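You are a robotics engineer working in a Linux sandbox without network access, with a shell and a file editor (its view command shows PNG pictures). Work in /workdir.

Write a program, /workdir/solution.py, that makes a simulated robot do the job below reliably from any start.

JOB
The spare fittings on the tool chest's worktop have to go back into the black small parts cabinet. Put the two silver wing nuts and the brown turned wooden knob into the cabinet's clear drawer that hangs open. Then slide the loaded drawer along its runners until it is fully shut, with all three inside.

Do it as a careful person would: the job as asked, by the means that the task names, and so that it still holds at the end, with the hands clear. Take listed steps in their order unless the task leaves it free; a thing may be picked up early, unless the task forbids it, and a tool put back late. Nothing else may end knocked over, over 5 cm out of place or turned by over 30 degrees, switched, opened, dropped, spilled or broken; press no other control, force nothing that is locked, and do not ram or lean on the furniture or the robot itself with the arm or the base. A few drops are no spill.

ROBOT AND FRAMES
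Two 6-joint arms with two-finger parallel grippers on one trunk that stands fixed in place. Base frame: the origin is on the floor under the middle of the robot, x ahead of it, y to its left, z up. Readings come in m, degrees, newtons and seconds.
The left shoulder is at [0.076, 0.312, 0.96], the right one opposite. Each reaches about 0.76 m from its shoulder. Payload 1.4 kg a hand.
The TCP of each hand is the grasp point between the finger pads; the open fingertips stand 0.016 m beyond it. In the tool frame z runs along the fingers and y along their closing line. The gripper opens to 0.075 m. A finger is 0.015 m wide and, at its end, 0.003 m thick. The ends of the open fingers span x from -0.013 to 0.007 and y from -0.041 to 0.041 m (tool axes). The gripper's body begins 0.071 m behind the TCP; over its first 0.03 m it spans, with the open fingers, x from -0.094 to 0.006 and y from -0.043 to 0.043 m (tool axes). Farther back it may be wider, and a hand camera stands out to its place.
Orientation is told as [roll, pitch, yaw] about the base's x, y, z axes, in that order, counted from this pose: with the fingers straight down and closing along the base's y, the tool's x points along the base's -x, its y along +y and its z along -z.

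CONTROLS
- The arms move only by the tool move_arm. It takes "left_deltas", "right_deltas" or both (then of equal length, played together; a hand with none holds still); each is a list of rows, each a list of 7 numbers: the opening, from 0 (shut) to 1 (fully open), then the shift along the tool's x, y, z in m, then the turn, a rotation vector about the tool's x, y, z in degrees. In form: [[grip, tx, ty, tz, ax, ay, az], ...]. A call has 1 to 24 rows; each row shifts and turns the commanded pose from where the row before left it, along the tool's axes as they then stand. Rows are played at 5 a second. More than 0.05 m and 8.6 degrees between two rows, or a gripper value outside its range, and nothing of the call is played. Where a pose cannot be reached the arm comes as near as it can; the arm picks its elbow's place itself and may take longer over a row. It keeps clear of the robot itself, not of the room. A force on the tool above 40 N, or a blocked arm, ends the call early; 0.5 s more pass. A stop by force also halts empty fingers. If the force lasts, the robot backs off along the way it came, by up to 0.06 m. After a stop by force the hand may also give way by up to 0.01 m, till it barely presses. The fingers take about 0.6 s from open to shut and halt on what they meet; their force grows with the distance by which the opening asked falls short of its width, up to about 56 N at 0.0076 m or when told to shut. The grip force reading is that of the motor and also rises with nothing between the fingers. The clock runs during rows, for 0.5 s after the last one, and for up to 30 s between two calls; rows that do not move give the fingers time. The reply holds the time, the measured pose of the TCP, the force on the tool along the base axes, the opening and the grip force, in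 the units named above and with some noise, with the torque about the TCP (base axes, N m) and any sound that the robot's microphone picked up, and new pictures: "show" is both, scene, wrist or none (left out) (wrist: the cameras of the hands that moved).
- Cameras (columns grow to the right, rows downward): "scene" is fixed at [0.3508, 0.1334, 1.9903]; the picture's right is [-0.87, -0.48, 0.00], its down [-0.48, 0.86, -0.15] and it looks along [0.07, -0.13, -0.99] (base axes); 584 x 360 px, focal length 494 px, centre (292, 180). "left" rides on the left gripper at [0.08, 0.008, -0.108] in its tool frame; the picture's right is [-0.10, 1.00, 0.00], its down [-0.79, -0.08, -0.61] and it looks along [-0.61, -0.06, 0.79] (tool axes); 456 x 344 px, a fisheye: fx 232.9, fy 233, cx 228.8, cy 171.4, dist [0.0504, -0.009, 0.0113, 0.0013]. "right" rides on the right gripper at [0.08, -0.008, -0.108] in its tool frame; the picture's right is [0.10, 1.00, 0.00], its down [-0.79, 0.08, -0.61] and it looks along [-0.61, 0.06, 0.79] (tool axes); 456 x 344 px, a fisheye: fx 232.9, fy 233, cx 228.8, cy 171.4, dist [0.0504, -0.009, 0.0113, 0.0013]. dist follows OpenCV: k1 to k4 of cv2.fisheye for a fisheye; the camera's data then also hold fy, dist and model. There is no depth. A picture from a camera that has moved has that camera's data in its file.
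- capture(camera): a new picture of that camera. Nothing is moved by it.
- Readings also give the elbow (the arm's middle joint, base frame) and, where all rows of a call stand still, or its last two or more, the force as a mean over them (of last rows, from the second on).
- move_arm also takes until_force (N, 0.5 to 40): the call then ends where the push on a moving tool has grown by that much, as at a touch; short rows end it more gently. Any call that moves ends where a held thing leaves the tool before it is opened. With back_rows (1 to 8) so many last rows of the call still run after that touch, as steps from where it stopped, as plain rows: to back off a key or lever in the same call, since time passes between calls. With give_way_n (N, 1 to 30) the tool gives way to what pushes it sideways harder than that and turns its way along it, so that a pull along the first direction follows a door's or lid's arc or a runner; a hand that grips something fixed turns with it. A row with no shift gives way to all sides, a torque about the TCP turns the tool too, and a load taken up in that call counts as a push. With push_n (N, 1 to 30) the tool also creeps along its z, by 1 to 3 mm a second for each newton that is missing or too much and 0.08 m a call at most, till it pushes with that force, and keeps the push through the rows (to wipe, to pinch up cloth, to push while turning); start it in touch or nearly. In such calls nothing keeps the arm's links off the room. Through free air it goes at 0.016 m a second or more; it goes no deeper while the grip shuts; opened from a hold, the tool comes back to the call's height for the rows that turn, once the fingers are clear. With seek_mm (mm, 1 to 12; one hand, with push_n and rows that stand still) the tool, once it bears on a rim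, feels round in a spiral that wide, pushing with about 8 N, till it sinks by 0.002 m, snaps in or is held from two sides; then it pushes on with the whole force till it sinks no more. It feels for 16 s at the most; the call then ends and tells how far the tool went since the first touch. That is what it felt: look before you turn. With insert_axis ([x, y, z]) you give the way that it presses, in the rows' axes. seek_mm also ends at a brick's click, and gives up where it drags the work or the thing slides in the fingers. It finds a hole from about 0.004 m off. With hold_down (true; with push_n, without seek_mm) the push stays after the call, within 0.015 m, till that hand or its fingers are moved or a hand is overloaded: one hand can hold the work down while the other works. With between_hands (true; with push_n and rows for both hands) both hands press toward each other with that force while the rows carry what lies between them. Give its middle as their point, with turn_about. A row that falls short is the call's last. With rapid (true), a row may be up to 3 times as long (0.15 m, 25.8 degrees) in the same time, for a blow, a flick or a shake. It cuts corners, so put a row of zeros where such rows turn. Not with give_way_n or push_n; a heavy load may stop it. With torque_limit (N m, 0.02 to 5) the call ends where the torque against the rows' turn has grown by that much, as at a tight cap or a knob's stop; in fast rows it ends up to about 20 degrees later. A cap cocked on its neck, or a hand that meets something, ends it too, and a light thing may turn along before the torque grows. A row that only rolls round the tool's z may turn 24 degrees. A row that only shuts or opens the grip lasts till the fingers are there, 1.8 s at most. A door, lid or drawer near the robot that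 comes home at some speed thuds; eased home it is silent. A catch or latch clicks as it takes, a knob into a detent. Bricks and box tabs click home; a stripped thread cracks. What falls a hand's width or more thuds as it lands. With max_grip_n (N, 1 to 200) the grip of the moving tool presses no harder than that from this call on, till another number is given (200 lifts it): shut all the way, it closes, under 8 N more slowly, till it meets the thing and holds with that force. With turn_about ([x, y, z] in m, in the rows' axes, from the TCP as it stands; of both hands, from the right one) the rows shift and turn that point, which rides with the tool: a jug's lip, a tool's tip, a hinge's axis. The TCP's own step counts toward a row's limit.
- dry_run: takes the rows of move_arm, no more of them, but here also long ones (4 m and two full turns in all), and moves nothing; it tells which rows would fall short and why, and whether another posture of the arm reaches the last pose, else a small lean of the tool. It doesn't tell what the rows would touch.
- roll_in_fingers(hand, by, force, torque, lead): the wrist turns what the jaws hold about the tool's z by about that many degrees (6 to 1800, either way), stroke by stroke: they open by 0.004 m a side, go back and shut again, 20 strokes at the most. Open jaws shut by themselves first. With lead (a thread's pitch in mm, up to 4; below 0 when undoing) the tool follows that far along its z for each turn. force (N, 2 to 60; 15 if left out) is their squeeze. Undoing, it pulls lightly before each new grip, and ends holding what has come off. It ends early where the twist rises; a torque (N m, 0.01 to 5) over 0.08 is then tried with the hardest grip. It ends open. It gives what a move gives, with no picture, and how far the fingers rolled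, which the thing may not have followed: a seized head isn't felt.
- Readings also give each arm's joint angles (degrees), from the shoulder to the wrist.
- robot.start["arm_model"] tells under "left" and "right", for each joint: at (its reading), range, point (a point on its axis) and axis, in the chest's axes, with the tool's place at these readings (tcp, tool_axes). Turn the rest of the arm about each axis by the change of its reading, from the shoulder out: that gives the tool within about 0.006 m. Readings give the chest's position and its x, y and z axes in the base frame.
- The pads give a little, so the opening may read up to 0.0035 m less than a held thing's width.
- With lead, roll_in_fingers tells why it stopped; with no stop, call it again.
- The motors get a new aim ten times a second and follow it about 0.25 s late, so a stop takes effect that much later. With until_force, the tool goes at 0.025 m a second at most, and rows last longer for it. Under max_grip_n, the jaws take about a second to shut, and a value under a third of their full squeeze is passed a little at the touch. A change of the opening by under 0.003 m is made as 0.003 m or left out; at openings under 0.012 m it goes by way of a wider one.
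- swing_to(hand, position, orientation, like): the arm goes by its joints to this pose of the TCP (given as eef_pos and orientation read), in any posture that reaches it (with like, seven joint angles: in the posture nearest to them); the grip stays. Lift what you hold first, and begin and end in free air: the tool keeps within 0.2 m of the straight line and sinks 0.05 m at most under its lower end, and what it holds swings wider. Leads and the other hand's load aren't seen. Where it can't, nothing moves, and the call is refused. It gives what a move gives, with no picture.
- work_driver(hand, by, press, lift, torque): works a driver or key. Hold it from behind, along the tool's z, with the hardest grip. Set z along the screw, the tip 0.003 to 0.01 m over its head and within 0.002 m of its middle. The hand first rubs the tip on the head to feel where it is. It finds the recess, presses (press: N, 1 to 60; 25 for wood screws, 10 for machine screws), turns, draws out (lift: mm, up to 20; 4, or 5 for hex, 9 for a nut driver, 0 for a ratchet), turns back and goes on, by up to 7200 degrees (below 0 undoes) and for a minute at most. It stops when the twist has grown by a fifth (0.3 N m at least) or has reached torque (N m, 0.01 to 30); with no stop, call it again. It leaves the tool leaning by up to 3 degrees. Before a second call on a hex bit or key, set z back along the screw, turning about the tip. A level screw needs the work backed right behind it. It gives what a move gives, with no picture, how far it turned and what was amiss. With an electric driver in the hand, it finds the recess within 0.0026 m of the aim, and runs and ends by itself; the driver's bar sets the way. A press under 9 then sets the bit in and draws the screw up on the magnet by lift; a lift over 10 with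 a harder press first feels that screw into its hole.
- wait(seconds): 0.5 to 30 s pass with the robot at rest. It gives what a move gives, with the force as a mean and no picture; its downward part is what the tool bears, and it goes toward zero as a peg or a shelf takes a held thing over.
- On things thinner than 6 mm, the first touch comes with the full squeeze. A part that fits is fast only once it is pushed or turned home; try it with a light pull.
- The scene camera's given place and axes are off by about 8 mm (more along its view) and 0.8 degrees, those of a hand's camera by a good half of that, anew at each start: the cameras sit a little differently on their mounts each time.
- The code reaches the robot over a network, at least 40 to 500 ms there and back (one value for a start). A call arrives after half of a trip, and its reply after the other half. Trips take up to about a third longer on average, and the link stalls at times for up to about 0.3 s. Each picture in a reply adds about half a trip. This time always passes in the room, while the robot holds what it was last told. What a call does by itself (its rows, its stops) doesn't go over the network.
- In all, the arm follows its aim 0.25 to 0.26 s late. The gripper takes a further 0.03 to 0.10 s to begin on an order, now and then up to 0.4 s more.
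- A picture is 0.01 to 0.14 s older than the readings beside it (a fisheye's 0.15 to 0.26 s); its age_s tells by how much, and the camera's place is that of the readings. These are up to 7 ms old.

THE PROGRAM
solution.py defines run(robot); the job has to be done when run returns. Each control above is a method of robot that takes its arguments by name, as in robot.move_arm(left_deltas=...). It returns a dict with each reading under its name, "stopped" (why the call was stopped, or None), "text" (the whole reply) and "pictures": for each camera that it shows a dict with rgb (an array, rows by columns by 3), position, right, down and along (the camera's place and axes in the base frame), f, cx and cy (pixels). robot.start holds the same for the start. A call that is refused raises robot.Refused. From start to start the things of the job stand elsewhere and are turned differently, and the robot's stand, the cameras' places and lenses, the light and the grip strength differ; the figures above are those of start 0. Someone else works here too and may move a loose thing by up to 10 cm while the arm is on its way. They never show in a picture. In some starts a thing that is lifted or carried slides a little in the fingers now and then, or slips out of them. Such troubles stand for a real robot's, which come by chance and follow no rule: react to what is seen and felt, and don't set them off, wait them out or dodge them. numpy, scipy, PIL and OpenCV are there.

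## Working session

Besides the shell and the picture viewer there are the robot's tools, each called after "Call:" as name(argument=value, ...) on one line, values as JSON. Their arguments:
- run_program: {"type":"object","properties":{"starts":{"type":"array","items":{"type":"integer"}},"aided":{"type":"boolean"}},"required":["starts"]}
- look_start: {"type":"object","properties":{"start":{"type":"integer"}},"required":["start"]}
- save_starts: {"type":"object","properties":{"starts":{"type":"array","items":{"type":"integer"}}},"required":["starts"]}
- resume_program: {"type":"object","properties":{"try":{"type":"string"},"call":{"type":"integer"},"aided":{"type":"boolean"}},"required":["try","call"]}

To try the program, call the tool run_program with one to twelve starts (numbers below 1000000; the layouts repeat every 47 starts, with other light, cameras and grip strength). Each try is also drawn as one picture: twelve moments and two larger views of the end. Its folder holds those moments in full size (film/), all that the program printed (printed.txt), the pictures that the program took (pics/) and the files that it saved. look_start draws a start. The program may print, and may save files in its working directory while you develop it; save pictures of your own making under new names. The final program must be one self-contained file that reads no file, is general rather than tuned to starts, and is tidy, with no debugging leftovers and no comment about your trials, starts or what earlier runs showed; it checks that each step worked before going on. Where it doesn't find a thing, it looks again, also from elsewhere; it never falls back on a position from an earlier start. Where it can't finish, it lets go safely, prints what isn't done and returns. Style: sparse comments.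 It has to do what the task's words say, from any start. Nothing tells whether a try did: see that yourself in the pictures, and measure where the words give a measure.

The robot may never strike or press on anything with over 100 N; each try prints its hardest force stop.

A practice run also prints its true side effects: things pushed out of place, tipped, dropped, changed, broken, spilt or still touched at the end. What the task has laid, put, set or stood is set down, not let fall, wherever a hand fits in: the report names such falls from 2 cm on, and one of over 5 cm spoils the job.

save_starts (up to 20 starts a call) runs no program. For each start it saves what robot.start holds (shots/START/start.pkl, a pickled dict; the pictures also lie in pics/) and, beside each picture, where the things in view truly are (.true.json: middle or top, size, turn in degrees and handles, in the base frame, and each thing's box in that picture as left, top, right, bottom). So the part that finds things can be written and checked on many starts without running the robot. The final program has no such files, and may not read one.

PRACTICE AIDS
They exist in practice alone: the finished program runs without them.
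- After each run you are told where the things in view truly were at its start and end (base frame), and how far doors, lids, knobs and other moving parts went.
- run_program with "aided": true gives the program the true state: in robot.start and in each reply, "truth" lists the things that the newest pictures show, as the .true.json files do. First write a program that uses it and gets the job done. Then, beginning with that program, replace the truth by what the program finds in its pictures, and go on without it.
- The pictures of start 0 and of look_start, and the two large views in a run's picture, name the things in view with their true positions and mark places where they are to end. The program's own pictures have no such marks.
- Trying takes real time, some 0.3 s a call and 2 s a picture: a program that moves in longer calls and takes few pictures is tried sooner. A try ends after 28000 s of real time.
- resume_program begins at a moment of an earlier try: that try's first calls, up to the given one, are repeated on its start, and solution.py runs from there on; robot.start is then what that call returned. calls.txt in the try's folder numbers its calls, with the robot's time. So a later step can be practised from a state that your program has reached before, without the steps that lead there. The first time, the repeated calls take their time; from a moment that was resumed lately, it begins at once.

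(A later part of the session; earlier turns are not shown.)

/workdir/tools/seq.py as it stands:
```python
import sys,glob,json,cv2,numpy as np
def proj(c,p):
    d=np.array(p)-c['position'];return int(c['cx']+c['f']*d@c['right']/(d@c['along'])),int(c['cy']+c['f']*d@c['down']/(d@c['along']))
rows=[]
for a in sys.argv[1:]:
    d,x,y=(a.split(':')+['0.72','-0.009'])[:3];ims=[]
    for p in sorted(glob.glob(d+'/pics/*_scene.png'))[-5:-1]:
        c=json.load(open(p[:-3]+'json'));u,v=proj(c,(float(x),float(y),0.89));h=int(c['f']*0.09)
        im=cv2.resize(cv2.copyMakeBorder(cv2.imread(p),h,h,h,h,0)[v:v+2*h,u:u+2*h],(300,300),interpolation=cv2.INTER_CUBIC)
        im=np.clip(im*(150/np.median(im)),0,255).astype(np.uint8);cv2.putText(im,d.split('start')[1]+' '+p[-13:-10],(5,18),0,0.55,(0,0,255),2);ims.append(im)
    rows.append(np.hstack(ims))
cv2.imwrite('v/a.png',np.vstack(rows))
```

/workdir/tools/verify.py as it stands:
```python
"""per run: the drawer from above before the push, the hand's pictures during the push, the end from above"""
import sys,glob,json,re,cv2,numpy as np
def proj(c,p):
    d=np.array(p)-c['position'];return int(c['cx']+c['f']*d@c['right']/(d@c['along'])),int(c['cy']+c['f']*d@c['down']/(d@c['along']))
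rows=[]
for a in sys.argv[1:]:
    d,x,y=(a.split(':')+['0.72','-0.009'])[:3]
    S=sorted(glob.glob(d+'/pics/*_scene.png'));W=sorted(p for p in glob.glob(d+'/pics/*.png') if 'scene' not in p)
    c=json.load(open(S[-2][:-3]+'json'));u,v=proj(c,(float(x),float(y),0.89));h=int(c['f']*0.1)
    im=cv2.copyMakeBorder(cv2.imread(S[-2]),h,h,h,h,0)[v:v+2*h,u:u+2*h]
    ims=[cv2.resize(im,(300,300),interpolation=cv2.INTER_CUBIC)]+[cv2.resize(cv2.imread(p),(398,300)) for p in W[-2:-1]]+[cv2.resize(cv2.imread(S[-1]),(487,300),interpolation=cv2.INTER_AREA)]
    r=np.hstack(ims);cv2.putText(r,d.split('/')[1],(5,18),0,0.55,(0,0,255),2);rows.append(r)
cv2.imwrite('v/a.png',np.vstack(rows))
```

View /workdir/v/a.png

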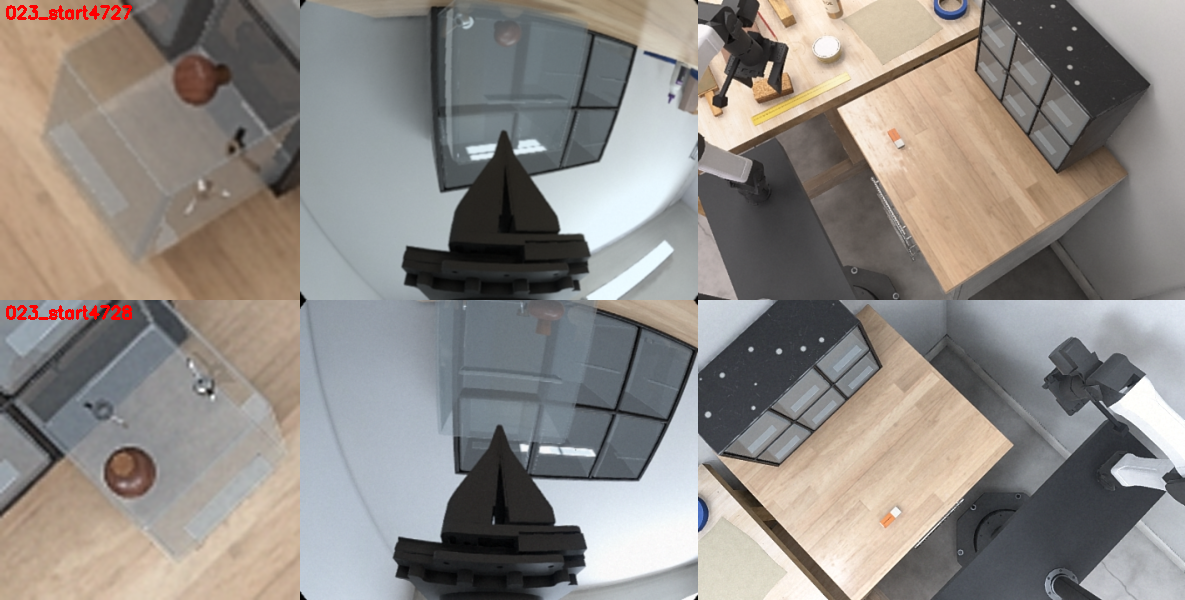

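Call:
run_program(starts=[4734,4737,4738,4739,4740,4744,4745])

```text
start 4734: the program ran to its end; ended at 196 s after 99 calls; force stops 0; side effects: none; picture: runs/024_start4734/film.png
truly, at the start (base frame, m): wing nut middle [0.483, 0.18, 0.88], turned -55.0 degrees; bottom right small parts cabinet drawer inside top [0.717, 0.041, 0.882], turned -90.0 degrees; wing nut middle [0.527, 0.124, 0.88], turned 52.0 degrees; turned wooden knob middle [0.565, 0.035, 0.889], turned -80.0 degrees; bottom right small parts cabinet drawer middle [0.716, 0.041, 0.93], slid to 0.1248 (shut 0.0, open 0.125); eraser middle [0.45, 0.278, 0.876], turned -90.0 degrees; ruler middle [0.28, 0.57, 0.851], turned 0.0 degrees; top tool chest drawer middle [0.576, 0.17, 0.744], slid to 0.0 (shut 0.0, open 0.445); wax tin lid middle [0.42, 0.68, 0.881], turned -90.0 degrees; wax tin middle [0.42, 0.68, 0.866], turned -90.0 degrees; second tool chest drawer middle [0.576, 0.17, 0.609], slid to 0.0 (shut 0.0, open 0.445)
truly, at the end (base frame, m): wing nut middle [0.868, 0.049, 0.888], turned 175.0 degrees; bottom right small parts cabinet drawer inside top [0.842, 0.041, 0.882], turned -90.0 degrees; wing nut middle [0.859, 0.019, 0.892], turned -169.0 degrees; turned wooden knob middle [0.837, 0.003, 0.901], turned 5.0 degrees; bottom right small parts cabinet drawer middle [0.84, 0.041, 0.93], slid to -0.0 (shut 0.0, open 0.125); ruler middle [0.28, 0.57, 0.851], turned 0.0 degrees; wax tin lid middle [0.42, 0.68, 0.881], turned -90.0 degrees; eraser middle [0.45, 0.278, 0.876], turned -90.0 degrees; wax tin middle [0.42, 0.68, 0.866], turned -90.0 degrees
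truly, parts that move: bottom right small parts cabinet drawer slides from 0 (shut) to 125 (open) mm: 124.8 at the start, -0 to 124.8 on the way, -0 at the end; top tool chest drawer slides from 0 (shut) to 445 (open) mm: 0 at the start, 0 to 0 on the way, 0 at the end; second tool chest drawer slides from 0 (shut) to 445 (open) mm: 0 at the start, 0 to 0 on the way, 0 at the end; top middle small parts cabinet drawer slides from 0 (shut) to 125 (open) mm: 0 at the start, 0 to 0 on the way, 0 at the end; top left small parts cabinet drawer slides from 0 (shut) to 125 (open) mm: 0 at the start, 0 to 0 on the way, 0 at the end; bottom middle small parts cabinet drawer slides from 0 (shut) to 125 (open) mm: 0 at the start, 0 to 0 on the way, 0 at the end; bottom left small parts cabinet drawer slides from 0 (shut) to 125 (open) mm: 0 at the start, 0 to 0 on the way, 0 at the end; top right small parts cabinet drawer slides from 0 (shut) to 125 (open) mm: 0 at the start, 0 to 0 on the way, 0 at the end
Done: the wing nuts and the knob are in the drawer, and it is shut.

start 4737: the program ran to its end; ended at 181 s after 94 calls; force stops 0; side effects: none; picture: runs/024_start4737/film.png
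truly, at the start (base frame, m): wing nut middle [0.542, 0.144, 0.88], turned 74.0 degrees; bottom right small parts cabinet drawer inside top [0.717, -0.009, 0.882], turned -90.0 degrees; wing nut middle [0.456, 0.09, 0.88], turned 43.0 degrees; turned wooden knob middle [0.637, 0.19, 0.889], turned 77.0 degrees; bottom right small parts cabinet drawer middle [0.716, -0.009, 0.93], slid to 0.1248 (shut 0.0, open 0.125); eraser middle [0.45, 0.342, 0.876], turned -90.0 degrees; ruler middle [0.28, 0.52, 0.851], turned 0.0 degrees; sanding block middle [0.22, 0.59, 0.865], turned -10.0 degrees; wax tin lid middle [0.42, 0.63, 0.881], turned -90.0 degrees; wax tin middle [0.42, 0.63, 0.866], turned -90.0 degrees; top tool chest drawer middle [0.576, 0.12, 0.744], slid to 0.0 (shut 0.0, open 0.445); second tool chest drawer middle [0.576, 0.12, 0.609], slid to 0.0 (shut 0.0, open 0.445)
truly, at the end (base frame, m): wing nut middle [0.791, -0.058, 0.891], turned 0.0 degrees; bottom right small parts cabinet drawer inside top [0.842, -0.009, 0.882], turned -90.0 degrees; wing nut middle [0.823, -0.037, 0.887], turned -60.0 degrees; turned wooden knob middle [0.839, 0.005, 0.901], turned 55.0 degrees; bottom right small parts cabinet drawer middle [0.84, -0.009, 0.93], slid to -0.0 (shut 0.0, open 0.125); ruler middle [0.28, 0.52, 0.851], turned 0.0 degrees; sanding block middle [0.22, 0.59, 0.865], turned -10.0 degrees; eraser middle [0.45, 0.342, 0.876], turned -90.0 degrees; wax tin lid middle [0.42, 0.63, 0.881], turned -90.0 degrees; wax tin middle [0.42, 0.63, 0.866], turned -90.0 degrees; walnut panel middle [0.2, 0.81, 0.861], turned -93.0 degrees; leather strop middle [0.05, 0.745, 0.86], turned -90.0 degrees; oil bottle cap middle [0.51, 0.77, 1.003], turned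 -90.0 degrees; oil bottle middle [0.51, 0.77, 0.929], turned -90.0 degrees
truly, parts that move: bottom right small parts cabinet drawer slides from 0 (shut) to 125 (open) mm: 124.8 at the start, -0 to 124.8 on the way, -0 at the end; top tool chest drawer slides from 0 (shut) to 445 (open) mm: 0 at the start, 0 to 0 on the way, 0 at the end; second tool chest drawer slides from 0 (shut) to 445 (open) mm: 0 at the start, 0 to 0 on the way, 0 at the end; top left small parts cabinet drawer slides from 0 (shut) to 125 (open) mm: 0 at the start, 0 to 0 on the way, 0 at the end; top middle small parts cabinet drawer slides from 0 (shut) to 125 (open) mm: 0 at the start, 0 to 0 on the way, 0 at the end; bottom left small parts cabinet drawer slides from 0 (shut) to 125 (open) mm: 0 at the start, 0 to 0 on the way, 0 at the end; bottom middle small parts cabinet drawer slides from 0 (shut) to 125 (open) mm: 0 at the start, 0 to 0 on the way, 0 at the end; top right small parts cabinet drawer slides from 0 (shut) to 125 (open) mm: 0 at the start, 0 to 0 on the way, 0 at the end
Done: the wing nuts and the knob are in the drawer, and it is shut.

start 4738: the program ran to its end; ended at 185 s after 89 calls; force stops 0; side effects: none; picture: runs/024_start4738/film.png
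truly, at the start (base frame, m): wing nut middle [0.41, 0.233, 0.88], turned -62.0 degrees; bottom right small parts cabinet drawer inside top [0.667, -0.009, 0.882], turned -90.0 degrees; wing nut middle [0.491, 0.092, 0.88], turned -39.0 degrees; turned wooden knob middle [0.558, 0.195, 0.889], turned 92.0 degrees; bottom right small parts cabinet drawer middle [0.666, -0.009, 0.93], slid to 0.1248 (shut 0.0, open 0.125); ruler middle [0.23, 0.52, 0.851], turned 0.0 degrees; sanding block middle [0.17, 0.59, 0.865], turned -10.0 degrees; eraser middle [0.4, 0.396, 0.876], turned -90.0 degrees; wax tin lid middle [0.37, 0.63, 0.881], turned -90.0 degrees; wax tin middle [0.37, 0.63, 0.866], turned -90.0 degrees; wood shaving middle [0.109, 0.667, 0.853], turned 39.0 degrees; wood shaving middle [0.285, 0.7, 0.852], turned 18.0 degrees; oil bottle cap middle [0.46, 0.77, 1.003], turned -90.0 degrees; walnut panel middle [0.15, 0.81, 0.861], turned -93.0 degrees; oil bottle middle [0.46, 0.77, 0.929], turned -90.0 degrees; leather strop middle [0.0, 0.745, 0.86], turned -90.0 degrees
truly, at the end (base frame, m): wing nut middle [0.803, -0.052, 0.887], turned 18.0 degrees; bottom right small parts cabinet drawer inside top [0.792, -0.009, 0.882], turned -90.0 degrees; wing nut middle [0.781, 0.008, 0.887], turned 78.0 degrees; turned wooden knob middle [0.845, -0.02, 0.897], turned 61.0 degrees; bottom right small parts cabinet drawer middle [0.79, -0.009, 0.93], slid to -0.0 (shut 0.0, open 0.125); eraser middle [0.4, 0.396, 0.876], turned -90.0 degrees
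truly, parts that move: bottom right small parts cabinet drawer slides from 0 (shut) to 125 (open) mm: 124.8 at the start, -0 to 124.8 on the way, -0 at the end; top tool chest drawer slides from 0 (shut) to 445 (open) mm: 0 at the start, 0 to 0 on the way, 0 at the end; top left small parts cabinet drawer slides from 0 (shut) to 125 (open) mm: 0 at the start, 0 to 0 on the way, 0 at the end; top middle small parts cabinet drawer slides from 0 (shut) to 125 (open) mm: 0 at the start, 0 to 0 on the way, 0 at the end; bottom left small parts cabinet drawer slides from 0 (shut) to 125 (open) mm: 0 at the start, 0 to 0 on the way, 0 at the end; bottom middle small parts cabinet drawer slides from 0 (shut) to 125 (open) mm: 0 at the start, 0 to 0 on the way, 0 at the end; top right small parts cabinet drawer slides from 0 (shut) to 125 (open) mm: 0 at the start, 0 to 0 on the way, 0 at the end
Done: the wing nuts and the knob are in the drawer, and it is shut.

start 4739: the program ran to its end; ended at 213 s after 105 calls; force stops 0; side effects: none; picture: runs/024_start4739/film.png
truly, at the start (base frame, m): wing nut middle [0.513, 0.15, 0.88], turned 104.0 degrees; bottom right small parts cabinet drawer inside top [0.717, -0.009, 0.882], turned -90.0 degrees; wing nut middle [0.453, 0.044, 0.88], turned 91.0 degrees; turned wooden knob middle [0.557, 0.003, 0.889], turned -18.0 degrees; bottom right small parts cabinet drawer middle [0.716, -0.009, 0.93], slid to 0.1248 (shut 0.0, open 0.125); eraser middle [0.45, 0.184, 0.876], turned -90.0 degrees; ruler middle [0.28, 0.52, 0.851], turned 0.0 degrees; sanding block middle [0.22, 0.59, 0.865], turned -10.0 degrees; wax tin lid middle [0.42, 0.63, 0.881], turned -90.0 degrees; wax tin middle [0.42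, 0.63, 0.866], turned -90.0 degrees; top tool chest drawer middle [0.576, 0.12, 0.744], slid to 0.0 (shut 0.0, open 0.445); second tool chest drawer middle [0.576, 0.12, 0.609], slid to 0.0 (shut 0.0, open 0.445)
truly, at the end (base frame, m): wing nut middle [0.849, -0.042, 0.888], turned -158.0 degrees; wing nut middle [0.794, -0.06, 0.891], turned -172.0 degrees; turned wooden knob middle [0.79, -0.005, 0.897], turned 113.0 degrees; bottom right small parts cabinet drawer middle [0.84, -0.009, 0.93], slid to -0.0 (shut 0.0, open 0.125); ruler middle [0.28, 0.52, 0.851], turned 0.0 degrees; sanding block middle [0.22, 0.59, 0.865], turned -10.0 degrees; wax tin lid middle [0.42, 0.63, 0.881], turned -90.0 degrees; wax tin middle [0.42, 0.63, 0.866], turned -90.0 degrees; eraser middle [0.45, 0.184, 0.876], turned -90.0 degrees
truly, parts that move: bottom right small parts cabinet drawer slides from 0 (shut) to 125 (open) mm: 124.8 at the start, -0 to 124.8 on the way, -0 at the end; top tool chest drawer slides from 0 (shut) to 445 (open) mm: 0 at the start, 0 to 0 on the way, 0 at the end; second tool chest drawer slides from 0 (shut) to 445 (open) mm: 0 at the start, 0 to 0 on the way, 0 at the end; top left small parts cabinet drawer slides from 0 (shut) to 125 (open) mm: 0 at the start, 0 to 0 on the way, 0 at the end; top middle small parts cabinet drawer slides from 0 (shut) to 125 (open) mm: 0 at the start, 0 to 0 on the way, 0 at the end; bottom left small parts cabinet drawer slides from 0 (shut) to 125 (open) mm: 0 at the start, 0 to 0 on the way, 0 at the end; bottom middle small parts cabinet drawer slides from 0 (shut) to 125 (open) mm: 0 at the start, 0 to 0 on the way, 0 at the end; top right small parts cabinet drawer slides from 0 (shut) to 125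 (open) mm: 0 at the start, 0 to 0 on the way, 0 at the end
Done: the wing nuts and the knob are in the drawer, and it is shut.

start 4740: the program ran to its end; ended at 191 s after 100 calls; force stops 0; side effects: none; picture: runs/024_start4740/film.png
truly, at the start (base frame, m): wing nut middle [0.377, -0.021, 0.88], turned 64.0 degrees; bottom right small parts cabinet drawer inside top [0.717, -0.009, 0.882], turned -90.0 degrees; wing nut middle [0.471, 0.119, 0.88], turned -100.0 degrees; turned wooden knob middle [0.587, 0.084, 0.889], turned -141.0 degrees; bottom right small parts cabinet drawer middle [0.716, -0.009, 0.93], slid to 0.1248 (shut 0.0, open 0.125); eraser middle [0.45, 0.21, 0.876], turned -90.0 degrees; ruler middle [0.28, 0.52, 0.851], turned 0.0 degrees; sanding block middle [0.22, 0.59, 0.865], turned -10.0 degrees; wax tin lid middle [0.42, 0.63, 0.881], turned -90.0 degrees; wax tin middle [0.42, 0.63, 0.866], turned -90.0 degrees; top tool chest drawer middle [0.576, 0.12, 0.744], slid to 0.0 (shut 0.0, open 0.445); second tool chest drawer middle [0.576, 0.12, 0.609], slid to 0.0 (shut 0.0, open 0.445)
truly, at the end (base frame, m): wing nut middle [0.901, 0.032, 0.891], turned 47.0 degrees; bottom right small parts cabinet drawer inside top [0.842, -0.009, 0.882], turned -90.0 degrees; wing nut middle [0.883, -0.01, 0.887], turned 135.0 degrees; turned wooden knob middle [0.893, -0.044, 0.901], turned -172.0 degrees; bottom right small parts cabinet drawer middle [0.84, -0.009, 0.93], slid to -0.0 (shut 0.0, open 0.125); ruler middle [0.28, 0.52, 0.851], turned 0.0 degrees; wax tin lid middle [0.42, 0.63, 0.881], turned -90.0 degrees; wax tin middle [0.42, 0.63, 0.866], turned -90.0 degrees; eraser middle [0.45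, 0.21, 0.876], turned -90.0 degrees; oil bottle middle [0.51, 0.77, 0.929], turned -90.0 degrees
truly, parts that move: bottom right small parts cabinet drawer slides from 0 (shut) to 125 (open) mm: 124.8 at the start, -0 to 124.8 on the way, -0 at the end; top tool chest drawer slides from 0 (shut) to 445 (open) mm: 0 at the start, 0 to 0 on the way, 0 at the end; second tool chest drawer slides from 0 (shut) to 445 (open) mm: 0 at the start, 0 to 0 on the way, 0 at the end; top left small parts cabinet drawer slides from 0 (shut) to 125 (open) mm: 0 at the start, 0 to 0 on the way, 0 at the end; top middle small parts cabinet drawer slides from 0 (shut) to 125 (open) mm: 0 at the start, 0 to 0 on the way, 0 at the end; bottom left small parts cabinet drawer slides from 0 (shut) to 125 (open) mm: 0 at the start, 0 to 0 on the way, 0 at the end; bottom middle small parts cabinet drawer slides from 0 (shut) to 125 (open) mm: 0 at the start, 0 to 0 on the way, 0 at the end; top right small parts cabinet drawer slides from 0 (shut) to 125 (open) mm: 0 at the start, 0 to 0 on the way, 0 at the end
Done: the wing nuts and the knob are in the drawer, and it is shut.

start 4744: the program ran to its end; ended at 206 s after 91 calls; force stops 0; side effects: none; picture: runs/024_start4744/film.png
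truly, at the start (base frame, m): wing nut middle [0.587, -0.013, 0.88], turned -1.0 degrees; bottom right small parts cabinet drawer inside top [0.717, -0.009, 0.882], turned -90.0 degrees; wing nut middle [0.478, -0.08, 0.88], turned 120.0 degrees; turned wooden knob middle [0.598, 0.084, 0.889], turned -174.0 degrees; bottom right small parts cabinet drawer middle [0.716, -0.009, 0.93], slid to 0.1248 (shut 0.0, open 0.125); eraser middle [0.45, 0.234, 0.876], turned -90.0 degrees; ruler middle [0.28, 0.52, 0.851], turned 0.0 degrees; sanding block middle [0.22, 0.59, 0.865], turned -10.0 degrees; wax tin lid middle [0.42, 0.63, 0.881], turned -90.0 degrees; wax tin middle [0.42, 0.63, 0.866], turned -90.0 degrees; top tool chest drawer middle [0.576, 0.12, 0.744], slid to 0.0 (shut 0.0, open 0.445); second tool chest drawer middle [0.576, 0.12, 0.609], slid to 0.0 (shut 0.0, open 0.445)
truly, at the end (base frame, m): wing nut middle [0.814, 0.007, 0.887], turned 74.0 degrees; turned wooden knob middle [0.834, -0.045, 0.901], turned -103.0 degrees; bottom right small parts cabinet drawer middle [0.84, -0.009, 0.93], slid to -0.0 (shut 0.0, open 0.125); ruler middle [0.28, 0.52, 0.851], turned 0.0 degrees; wax tin lid middle [0.42, 0.63, 0.881], turned -90.0 degrees; wax tin middle [0.42, 0.63, 0.866], turned -90.0 degrees; eraser middle [0.45, 0.234, 0.876], turned -90.0 degrees; oil bottle middle [0.51, 0.77, 0.929], turned -90.0 degrees
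truly, parts that move: bottom right small parts cabinet drawer slides from 0 (shut) to 125 (open) mm: 124.8 at the start, -0 to 124.8 on the way, -0 at the end; top tool chest drawer slides from 0 (shut) to 445 (open) mm: 0 at the start, 0 to 0 on the way, 0 at the end; second tool chest drawer slides from 0 (shut) to 445 (open) mm: 0 at the start, 0 to 0 on the way, 0 at the end; top left small parts cabinet drawer slides from 0 (shut) to 125 (open) mm: 0 at the start, 0 to 0 on the way, 0 at the end; top middle small parts cabinet drawer slides from 0 (shut) to 125 (open) mm: 0 at the start, 0 to 0 on the way, 0 at the end; bottom left small parts cabinet drawer slides from 0 (shut) to 125 (open) mm: 0 at the start, 0 to 0 on the way, 0 at the end; bottom middle small parts cabinet drawer slides from 0 (shut) to 125 (open) mm: 0 at the start, 0 to 0 on the way, 0 at the end; top right small parts cabinet drawer slides from 0 (shut) to 125 (open) mm: 0 at the start, 0 to 0 on the way, 0 at the end
Done: the wing nuts and the knob are in the drawer, and it is shut.

start 4745: the program ran to its end; ended at 204 s after 91 calls; force stops 0; side effects: none; picture: runs/024_start4745/film.png
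truly, at the start (base frame, m): wing nut middle [0.439, 0.126, 0.88], turned 144.0 degrees; bottom right small parts cabinet drawer inside top [0.717, -0.009, 0.882], turned -90.0 degrees; wing nut middle [0.385, 0.084, 0.88], turned 5.0 degrees; turned wooden knob middle [0.472, 0.042, 0.889], turned 19.0 degrees; bottom right small parts cabinet drawer middle [0.716, -0.009, 0.93], slid to 0.1248 (shut 0.0, open 0.125); eraser middle [0.45, 0.264, 0.876], turned -90.0 degrees; ruler middle [0.28, 0.52, 0.851], turned 0.0 degrees; wax tin lid middle [0.42, 0.63, 0.881], turned -90.0 degrees; wax tin middle [0.42, 0.63, 0.866], turned -90.0 degrees; top tool chest drawer middle [0.576, 0.12, 0.744], slid to 0.0 (shut 0.0, open 0.445); second tool chest drawer middle [0.576, 0.12, 0.609], slid to 0.0 (shut 0.0, open 0.445)
truly, at the end (base frame, m): wing nut middle [0.859, -0.035, 0.891], turned -106.0 degrees; bottom right small parts cabinet drawer inside top [0.842, -0.009, 0.882], turned -90.0 degrees; wing nut middle [0.893, -0.046, 0.888], turned 129.0 degrees; turned wooden knob middle [0.886, -0.014, 0.901], turned 141.0 degrees; bottom right small parts cabinet drawer middle [0.84, -0.009, 0.93], slid to -0.0 (shut 0.0, open 0.125); ruler middle [0.28, 0.52, 0.851], turned 0.0 degrees; wax tin lid middle [0.42, 0.63, 0.881], turned -90.0 degrees; eraser middle [0.45, 0.264, 0.876], turned -90.0 degrees
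truly, parts that move: bottom right small parts cabinet drawer slides from 0 (shut) to 125 (open) mm: 124.8 at the start, -0 to 124.8 on the way, -0 at the end; top tool chest drawer slides from 0 (shut) to 445 (open) mm: 0 at the start, 0 to 0 on the way, 0 at the end; second tool chest drawer slides from 0 (shut) to 445 (open) mm: 0 at the start, 0 to 0 on the way, 0 at the end; top left small parts cabinet drawer slides from 0 (shut) to 125 (open) mm: 0 at the start, 0 to 0 on the way, 0 at the end; top middle small parts cabinet drawer slides from 0 (shut) to 125 (open) mm: 0 at the start, 0 to 0 on the way, 0 at the end; bottom left small parts cabinet drawer slides from 0 (shut) to 125 (open) mm: 0 at the start, 0 to 0 on the way, 0 at the end; bottom middle small parts cabinet drawer slides from 0 (shut) to 125 (open) mm: 0 at the start, 0 to 0 on the way, 0 at the end; top right small parts cabinet drawer slides from 0 (shut) to 125 (open) mm: 0 at the start, 0 to 0 on the way, 0 at the end
Done: the wing nuts and the knob are in the drawer, and it is shut.
```

```bash
cd /workdir && python3 tools/seq.py runs/024_start4744 && cp v/a.png v/b.png && python3 tools/verify.py runs/024_start4744 && python3 -c "
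import cv2,numpy as np
a=cv2.imread('v/a.png');b=cv2.imread('v/b.png');w=max(a.shape[1],b.shape[1])
p=lambda i:cv2.copyMakeBorder(i,0,0,0,w-i.shape[1],0)
cv2.imwrite('v/c.png',np.vstack([p(b),p(a)]))"; cmp solution.py runs/024_start4744/solution.py && echo same; wc solution.py; grep -nE "open\(|pickle|truth|imwrite|np\.load|np\.save|time\.sleep" solution.py; grep -n "^import\|^from" solution.py; grep -n "#" solution.py | head -60; for d in runs/02[1-4]_*; do n=$(grep -c "Trying again" $d/printed.txt); [ $n -gt 0 ] && echo $d && cat $d/printed.txt; done
```

```text
same
 1411  8286 71046 solution.py
2:import itertools
4:import cv2
5:import numpy as np
6:from scipy import ndimage
7:from scipy.spatial.transform import Rotation
201:# The furniture's frame has its origin on the worktop under the middle of the cabinet's
202:# front, with x into the cabinet. Lengths are in m.
588:# Joints here: azimuth, upper arm's rise, elbow's bend, wrist's pitch, yaw and roll, in degrees.
592:# A finger's sections in the tool frame: z, lowest x, thickness.
688:    # The furniture's x, y and yaw; the arm's azimuth and its three wrist joints; what is left over.
1312:            # A flat or poor view tells little of the distance.
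runs/021_start2225
Trying again: the nut isn't where it was seen.
Trying again: the nut isn't where it was seen.
Done: the wing nuts and the knob are in the drawer, and it is shut.
runs/021_start2447
Trying again: the knob isn't where it was seen.
Done: the wing nuts and the knob are in the drawer, and it is shut.
runs/022_start3010
Trying again: the knob isn't where it was seen.
Done: the wing nuts and the knob are in the drawer, and it is shut.
runs/022_start3013
Trying again: the nut isn't where it was seen.
Done: the wing nuts and the knob are in the drawer, and it is shut.
runs/023_start4719
Trying again: the nut isn't where it was seen.
Done: the wing nuts and the knob are in the drawer, and it is shut.
runs/023_start4728
Trying again: the knob isn't where it was seen.
Done: the wing nuts and the knob are in the drawer, and it is shut.
```

View /workdir/v/c.png

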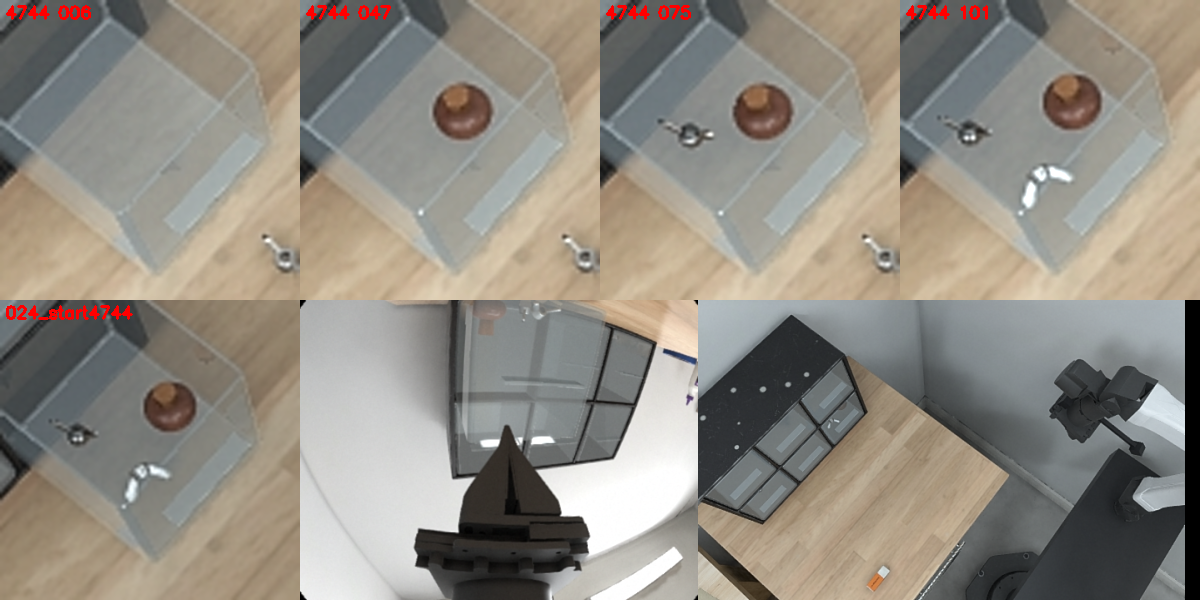

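```bash
cd /workdir && sed -n 198,225p solution.py && sed -n 585,684p solution.py
```

```text
        return error


# The furniture's frame has its origin on the worktop under the middle of the cabinet's
# front, with x into the cabinet. Lengths are in m.
TOP, SLAB = 0.87, 0.035
NEAR, FAR, RIGHT, LEFT = -0.42, 0.166, -0.3, 0.3
CABINET_DEPTH, CABINET_HALF, CABINET_HEIGHT = 0.158, 0.1995, 0.3
COLUMNS, ROWS = (-0.129, 0.0, 0.129), (0.008, 0.154)
DRAWER_HALF, DRAWER_HEIGHT, DRAWER_TRAVEL, WALL = 0.0606, 0.136, 0.125, 0.003
LIP_OUT, LIP_HALF, LIP_HEIGHT = 0.014, 0.038, 0.073


def box_distance(points, low, high):
    """Signed distance of points from a box."""
    over = np.maximum(np.subtract(low, points), points - np.asarray(high))
    return norm(np.maximum(over, 0)) + np.minimum(over.max(axis=-1), 0)


def box_corners(low, high):
    return np.array(list(itertools.product(*zip(low, high))), float)


class Furniture:
    """The worktop with the cabinet, whose bottom drawer in one column stands out."""

    def __init__(self, x, y, yaw):
        self.origin, self.yaw, self.axes = np.array([x, y, TOP]), yaw, turn(yaw * Z)
ARM_BASE, SHOULDER_OUT = np.array([0.06, 0.3, 0.96]), 0.02
UPPER_ARM, FOREARM, WRIST_LINK = 0.264, 0.2523, 0.0739
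WRIST_TO_TCP = np.array([0.044, 0, 0.1664])
# Joints here: azimuth, upper arm's rise, elbow's bend, wrist's pitch, yaw and roll, in degrees.
JOINT_LOW = np.array([-140, -28, 18, -74, -85, -115])
JOINT_HIGH = np.array([140, 175, 158, 98, 85, 115])
FULL_GAP = 0.075
# A finger's sections in the tool frame: z, lowest x, thickness.
FINGER = ((0.016, -0.008, 0.003), (0.008, -0.016, 0.005), (0, -0.024, 0.006), (-0.011, -0.037, 0.009),
          (-0.024, -0.056, 0.014), (-0.038, -0.094, 0.021), (-0.05, -0.094, 0.026), (-0.062, -0.094, 0.024))
FINGER_FACE = 0.006


def arm_frames(side, joints):
    """Elbow, wrist, the wrist's centre, its yaw axis, and the tool's place and axes."""
    azimuth, rise, bend, pitch, yaw, roll = np.moveaxis(np.radians(joints)[..., None], -2, 0)
    out, across = np.cos(azimuth) * X + np.sin(azimuth) * Y, np.cos(azimuth) * Y - np.sin(azimuth) * X

    def way(angle):
        return np.cos(angle) * out + np.sin(angle) * Z

    elbow = ARM_BASE * (1, SIDES[side], 1) + SHOULDER_OUT * out + UPPER_ARM * way(rise)
    wrist = elbow + FOREARM * way(rise - bend)
    slope = rise - bend - pitch
    centre, back = wrist + WRIST_LINK * way(slope), way(slope + np.pi / 2)
    z = np.cos(yaw) * way(slope) + np.sin(yaw) * across
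    x = -np.cos(roll) * back - np.sin(roll) * np.cross(z, back)
    axes = np.stack([x, np.cross(z, x), z], -1)
    return elbow, wrist, centre, back, centre + axes @ WRIST_TO_TCP, axes


def joints_for(side, place, axes, least_bend=0.0):
    centre = place - axes @ WRIST_TO_TCP - ARM_BASE * (1, SIDES[side], 1)
    out = unit(centre * (1, 1, 0))
    x, z = np.broadcast_arrays(axes[..., 0], axes[..., 2], centre)[:2]
    slope = np.arctan2(z[..., 2], dot(z, out))
    back = np.cos(slope)[..., None] * Z - np.sin(slope)[..., None] * out
    far = dot(centre, out) - SHOULDER_OUT - WRIST_LINK * np.cos(slope)
    high = centre[..., 2] - WRIST_LINK * np.sin(slope)
    bend = np.arccos(np.clip((far**2 + high**2 - UPPER_ARM**2 - FOREARM**2) / (2 * UPPER_ARM * FOREARM),
                             -1, np.cos(np.radians(least_bend))))
    rise = np.arctan2(high, far) + np.arctan2(FOREARM * np.sin(bend), UPPER_ARM + FOREARM * np.cos(bend))
    return np.degrees(np.stack([np.arctan2(out[..., 1], out[..., 0]), rise, bend, rise - bend - slope,
                                np.arcsin(dot(z, np.cross(Z, out))),
                                np.arctan2(dot(np.cross(x, back), z), -dot(back, x))], -1))


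def joint_room(joints):
    """How many degrees the joint nearest to its limit has left."""
    return np.minimum(joints - JOINT_LOW, JOINT_HIGH - joints).min(axis=-1)


def within_reach(side, place, axes):
    joints = joints_for(side, place, axes, least_bend=11)
    return arm_frames(side, np.clip(joints, JOINT_LOW - (0, 0, 7, 0, 0, 0), JOINT_HIGH + 1))[4:]


def attitude(heading, pitch, lean=0.0):
    """Tool axes: fingers pitched forward from straight down, leant sideways, turned to heading."""
    heading, pitch, lean = (a[..., None] for a in np.broadcast_arrays(heading, pitch, lean))
    return turn(heading * Z) @ turn(lean * X) @ turn(-pitch * Y) @ FINGERS_DOWN


def finger_points(gap, sign):
    return np.array([(x, sign * (gap / 2 + y), z) for z, low, thick in FINGER for y in (0, thick)
                     for x in np.linspace(low, FINGER_FACE, 2 + int((FINGER_FACE - low) / 0.014))])


def body_points():
    return np.array([(x, y, z) for x in np.linspace(-0.094, FINGER_FACE, 7)
                     for y in np.linspace(-0.043, 0.043, 6) for z in (-0.071, -0.09)
                     if abs(y) > 0.04 or not -0.09 < x < 0])


def arm_spheres(side, joints, gap, load=None):
    """Centres and radii of spheres that cover the hand, its load and the forearm."""
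    elbow, wrist, centre, back, place, axes = arm_frames(side, joints)
    shell = np.vstack([finger_points(gap, 1), finger_points(gap, -1), body_points()])
    balls = [(-0.044, 0, z, 0.031) for z in (-0.105, -0.13, -0.155, -0.18)]
    balls += [(x, 0, -0.118, 0.006) for x in np.arange(-0.01, 0.07, 0.013)]
    balls += [(0.086, 0.008 * SIDES[side], -0.117, 0.019)] + ([load] if load is not None else [])
    balls = np.vstack([np.column_stack([shell, np.zeros(len(shell))]), balls])
    links = [centre + 0.04 * back, centre + 0.065 * back] + [wrist + s * (elbow - wrist) for s in np.linspace(0, 1, 6)]
    points = np.concatenate([place[..., None, :] + balls[:, :3] @ np.swapaxes(axes, -1, -2), np.stack(links, -2)], -2)
    return points, np.concatenate([balls[:, 3], np.full(len(links), 0.04)])


def finger_outline(gap):
    """The edges by which the fingers stand out against the background in their own camera."""
    inner = ((4.8, 0.4, 16.8), (-6.7, 0.5, 16.8), (-24, 1.2, 0), (-40, 2.8, -15))
    outer = ((4.8, 3.0, 16.8), (4.8, 7.9, -10.1), (4.8, 14.1, -25), (4.8, 20.4, -40))
    tip = ((4.8, 0.7, 16.8), (4.8, 2.4, 16.8))
    lines = []
    for sign in (1, -1):
        for path, side in ((inner, -sign * Y), (outer, sign * Y), (tip, Z), (tip, Z), (tip, Z)):
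            path = (np.array(path) / 1000 + gap / 2 * Y) * (1, sign, 1)
            lines += [(a, b, side, 0) for a, b in zip(path, path[1:])]
    return Edges(lines, 0.002)
```

```bash
cd /workdir && grep -n "^def \|^class \|    def " solution.py | sed -n 45,140p; ls tools src; ls *.md *.txt 2>/dev/null
```

```text
353:    def lies_like(self, upright, heading):
357:    def grips(self):
378:def disc(radius, z, step=0.0008):
383:def nut_shapes():
395:def knob_shapes():
406:def round_kernel(size):
410:def blur(image, width):
414:def correlate(image, template):
418:def patch(image, cell, half):
423:def blobs(mask):
430:def slope(rays):
434:class Flat:
440:    def __init__(self, view, furniture, expected=None):
461:    def wood(self):
473:    def rays(self, cells):
476:    def foot(self, cell):
481:    def cells(self, points):
486:    def cells_of(self, part):
490:    def shows(self, part):
494:    def stamps(self, kind, upright, heading, cell, half):
506:    def fit(self, kind, cues, cell, half, reach):
535:    def nuts(self, free, others):
549:    def things(self):
574:def drawer_changed(before, after, furniture):
598:def arm_frames(side, joints):
603:    def way(angle):
616:def joints_for(side, place, axes, least_bend=0.0):
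632:def joint_room(joints):
637:def within_reach(side, place, axes):
642:def attitude(heading, pitch, lean=0.0):
648:def finger_points(gap, sign):
653:def body_points():
659:def arm_spheres(side, joints, gap, load=None):
672:def finger_outline(gap):
685:class Misreading:
692:    def __init__(self, side):
696:    def effects(self, place, axes):
705:    def true(self, place, axes):
709:    def as_read(self, place, axes):
716:    def learn(self, view, furniture, place, axes):
731:class Hand:
734:    def __init__(self, robot, side):
745:    def take(self, reply):
756:    def pose(self):
760:    def joints(self):
763:    def slack(self, place, axes):
768:    def play(self, aims, **options):
783:    def follow(self, path, step, **options):
800:    def line(self, place, axes=None, step=0.015, **options):
805:    def swing(self, joints, step=0.035):
809:    def settle(self, place, axes, within=0.0015, tries=4):
822:    def open_to(self, gap, rows=2):
826:    def take_load(self, grasp):
831:    def check_load(self):
836:    def hide_in(self, view):
843:    def calibrate(self, picture):
853:    def mounted(self, picture):
865:    def look(self, furniture=None):
880:class Grasp:
883:    def __init__(self, hand, part, way, place, axes, gap, room, cost):
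889:    def place(self, back=0.0):
892:    def depth(self, place):
895:    def still_fits(self, space):
904:def way_out(axes):
908:class Space:
911:    def __init__(self, furniture):
915:    def clearance(self, points, radii, but=None, hollow=False):
922:    def room(self, hand, joints):
931:    def route(self, hand, start, goal):
935:        def clear(*stops):
941:        def length(via):
957:    def lookouts(self, hand, spots, rng):
972:    def grasp(self, part, hands, failed=()):
1008:    def release(self, hand, gap):
1036:    def push(self, hand):
1066:class Job:
1067:    def __init__(self, robot):
1076:    def work(self):
1097:    def go(self, hand, goal):
1115:    def park(self, but=None):
1120:    def picture_from_above(self):
1126:    def find_cabinet(self):
1141:    def find_drawer(self):
1156:    def align(self):
1169:    def note(self, view):
1176:    def scan(self):
1186:    def look_from(self, hand, joints):
1195:    def parts(self):
1197:        def tries(part):
1204:    def search(self):
1222:    def store(self, parts):
1245:    def plan(self, part):
1250:    def pick(self, grasp):
1278:    def back_off(grasp):
1284:    def reach(self, grasp):
1297:    def sight(self, hand, part):
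src:
a_base.py
b_camera.py
c_furniture.py
c_part.py
c_see.py
d_arm.py
e_hand.py
f_plan.py
g_job.py
part_old.txt

tools:
avg.py
bundle.py
calls.py
check.py
common.py
crop.py
crops.py
data.py
e.sh
ev.py
fake.py
fake2.py
fb.py
ferr.py
fing.py
fit1.py
fitdims.py
flats.py
grip1.py
hist.py
kin.py
lag.py
mkdata.py
mkerr.py
mkscene.py
mkset.py
mont.py
moved.py
pics.py
plan0.py
pushcheck.py
replay.py
seq.py
sheet.py
t1.py
t_err.py
t_furn.py
t_kf.py
t_look.py
t_model.py
t_nut.py
t_out.py
t_outs.py
t_plan.py
t_see.py
tune.py
v_see.py
verify.py
zoom.py
```

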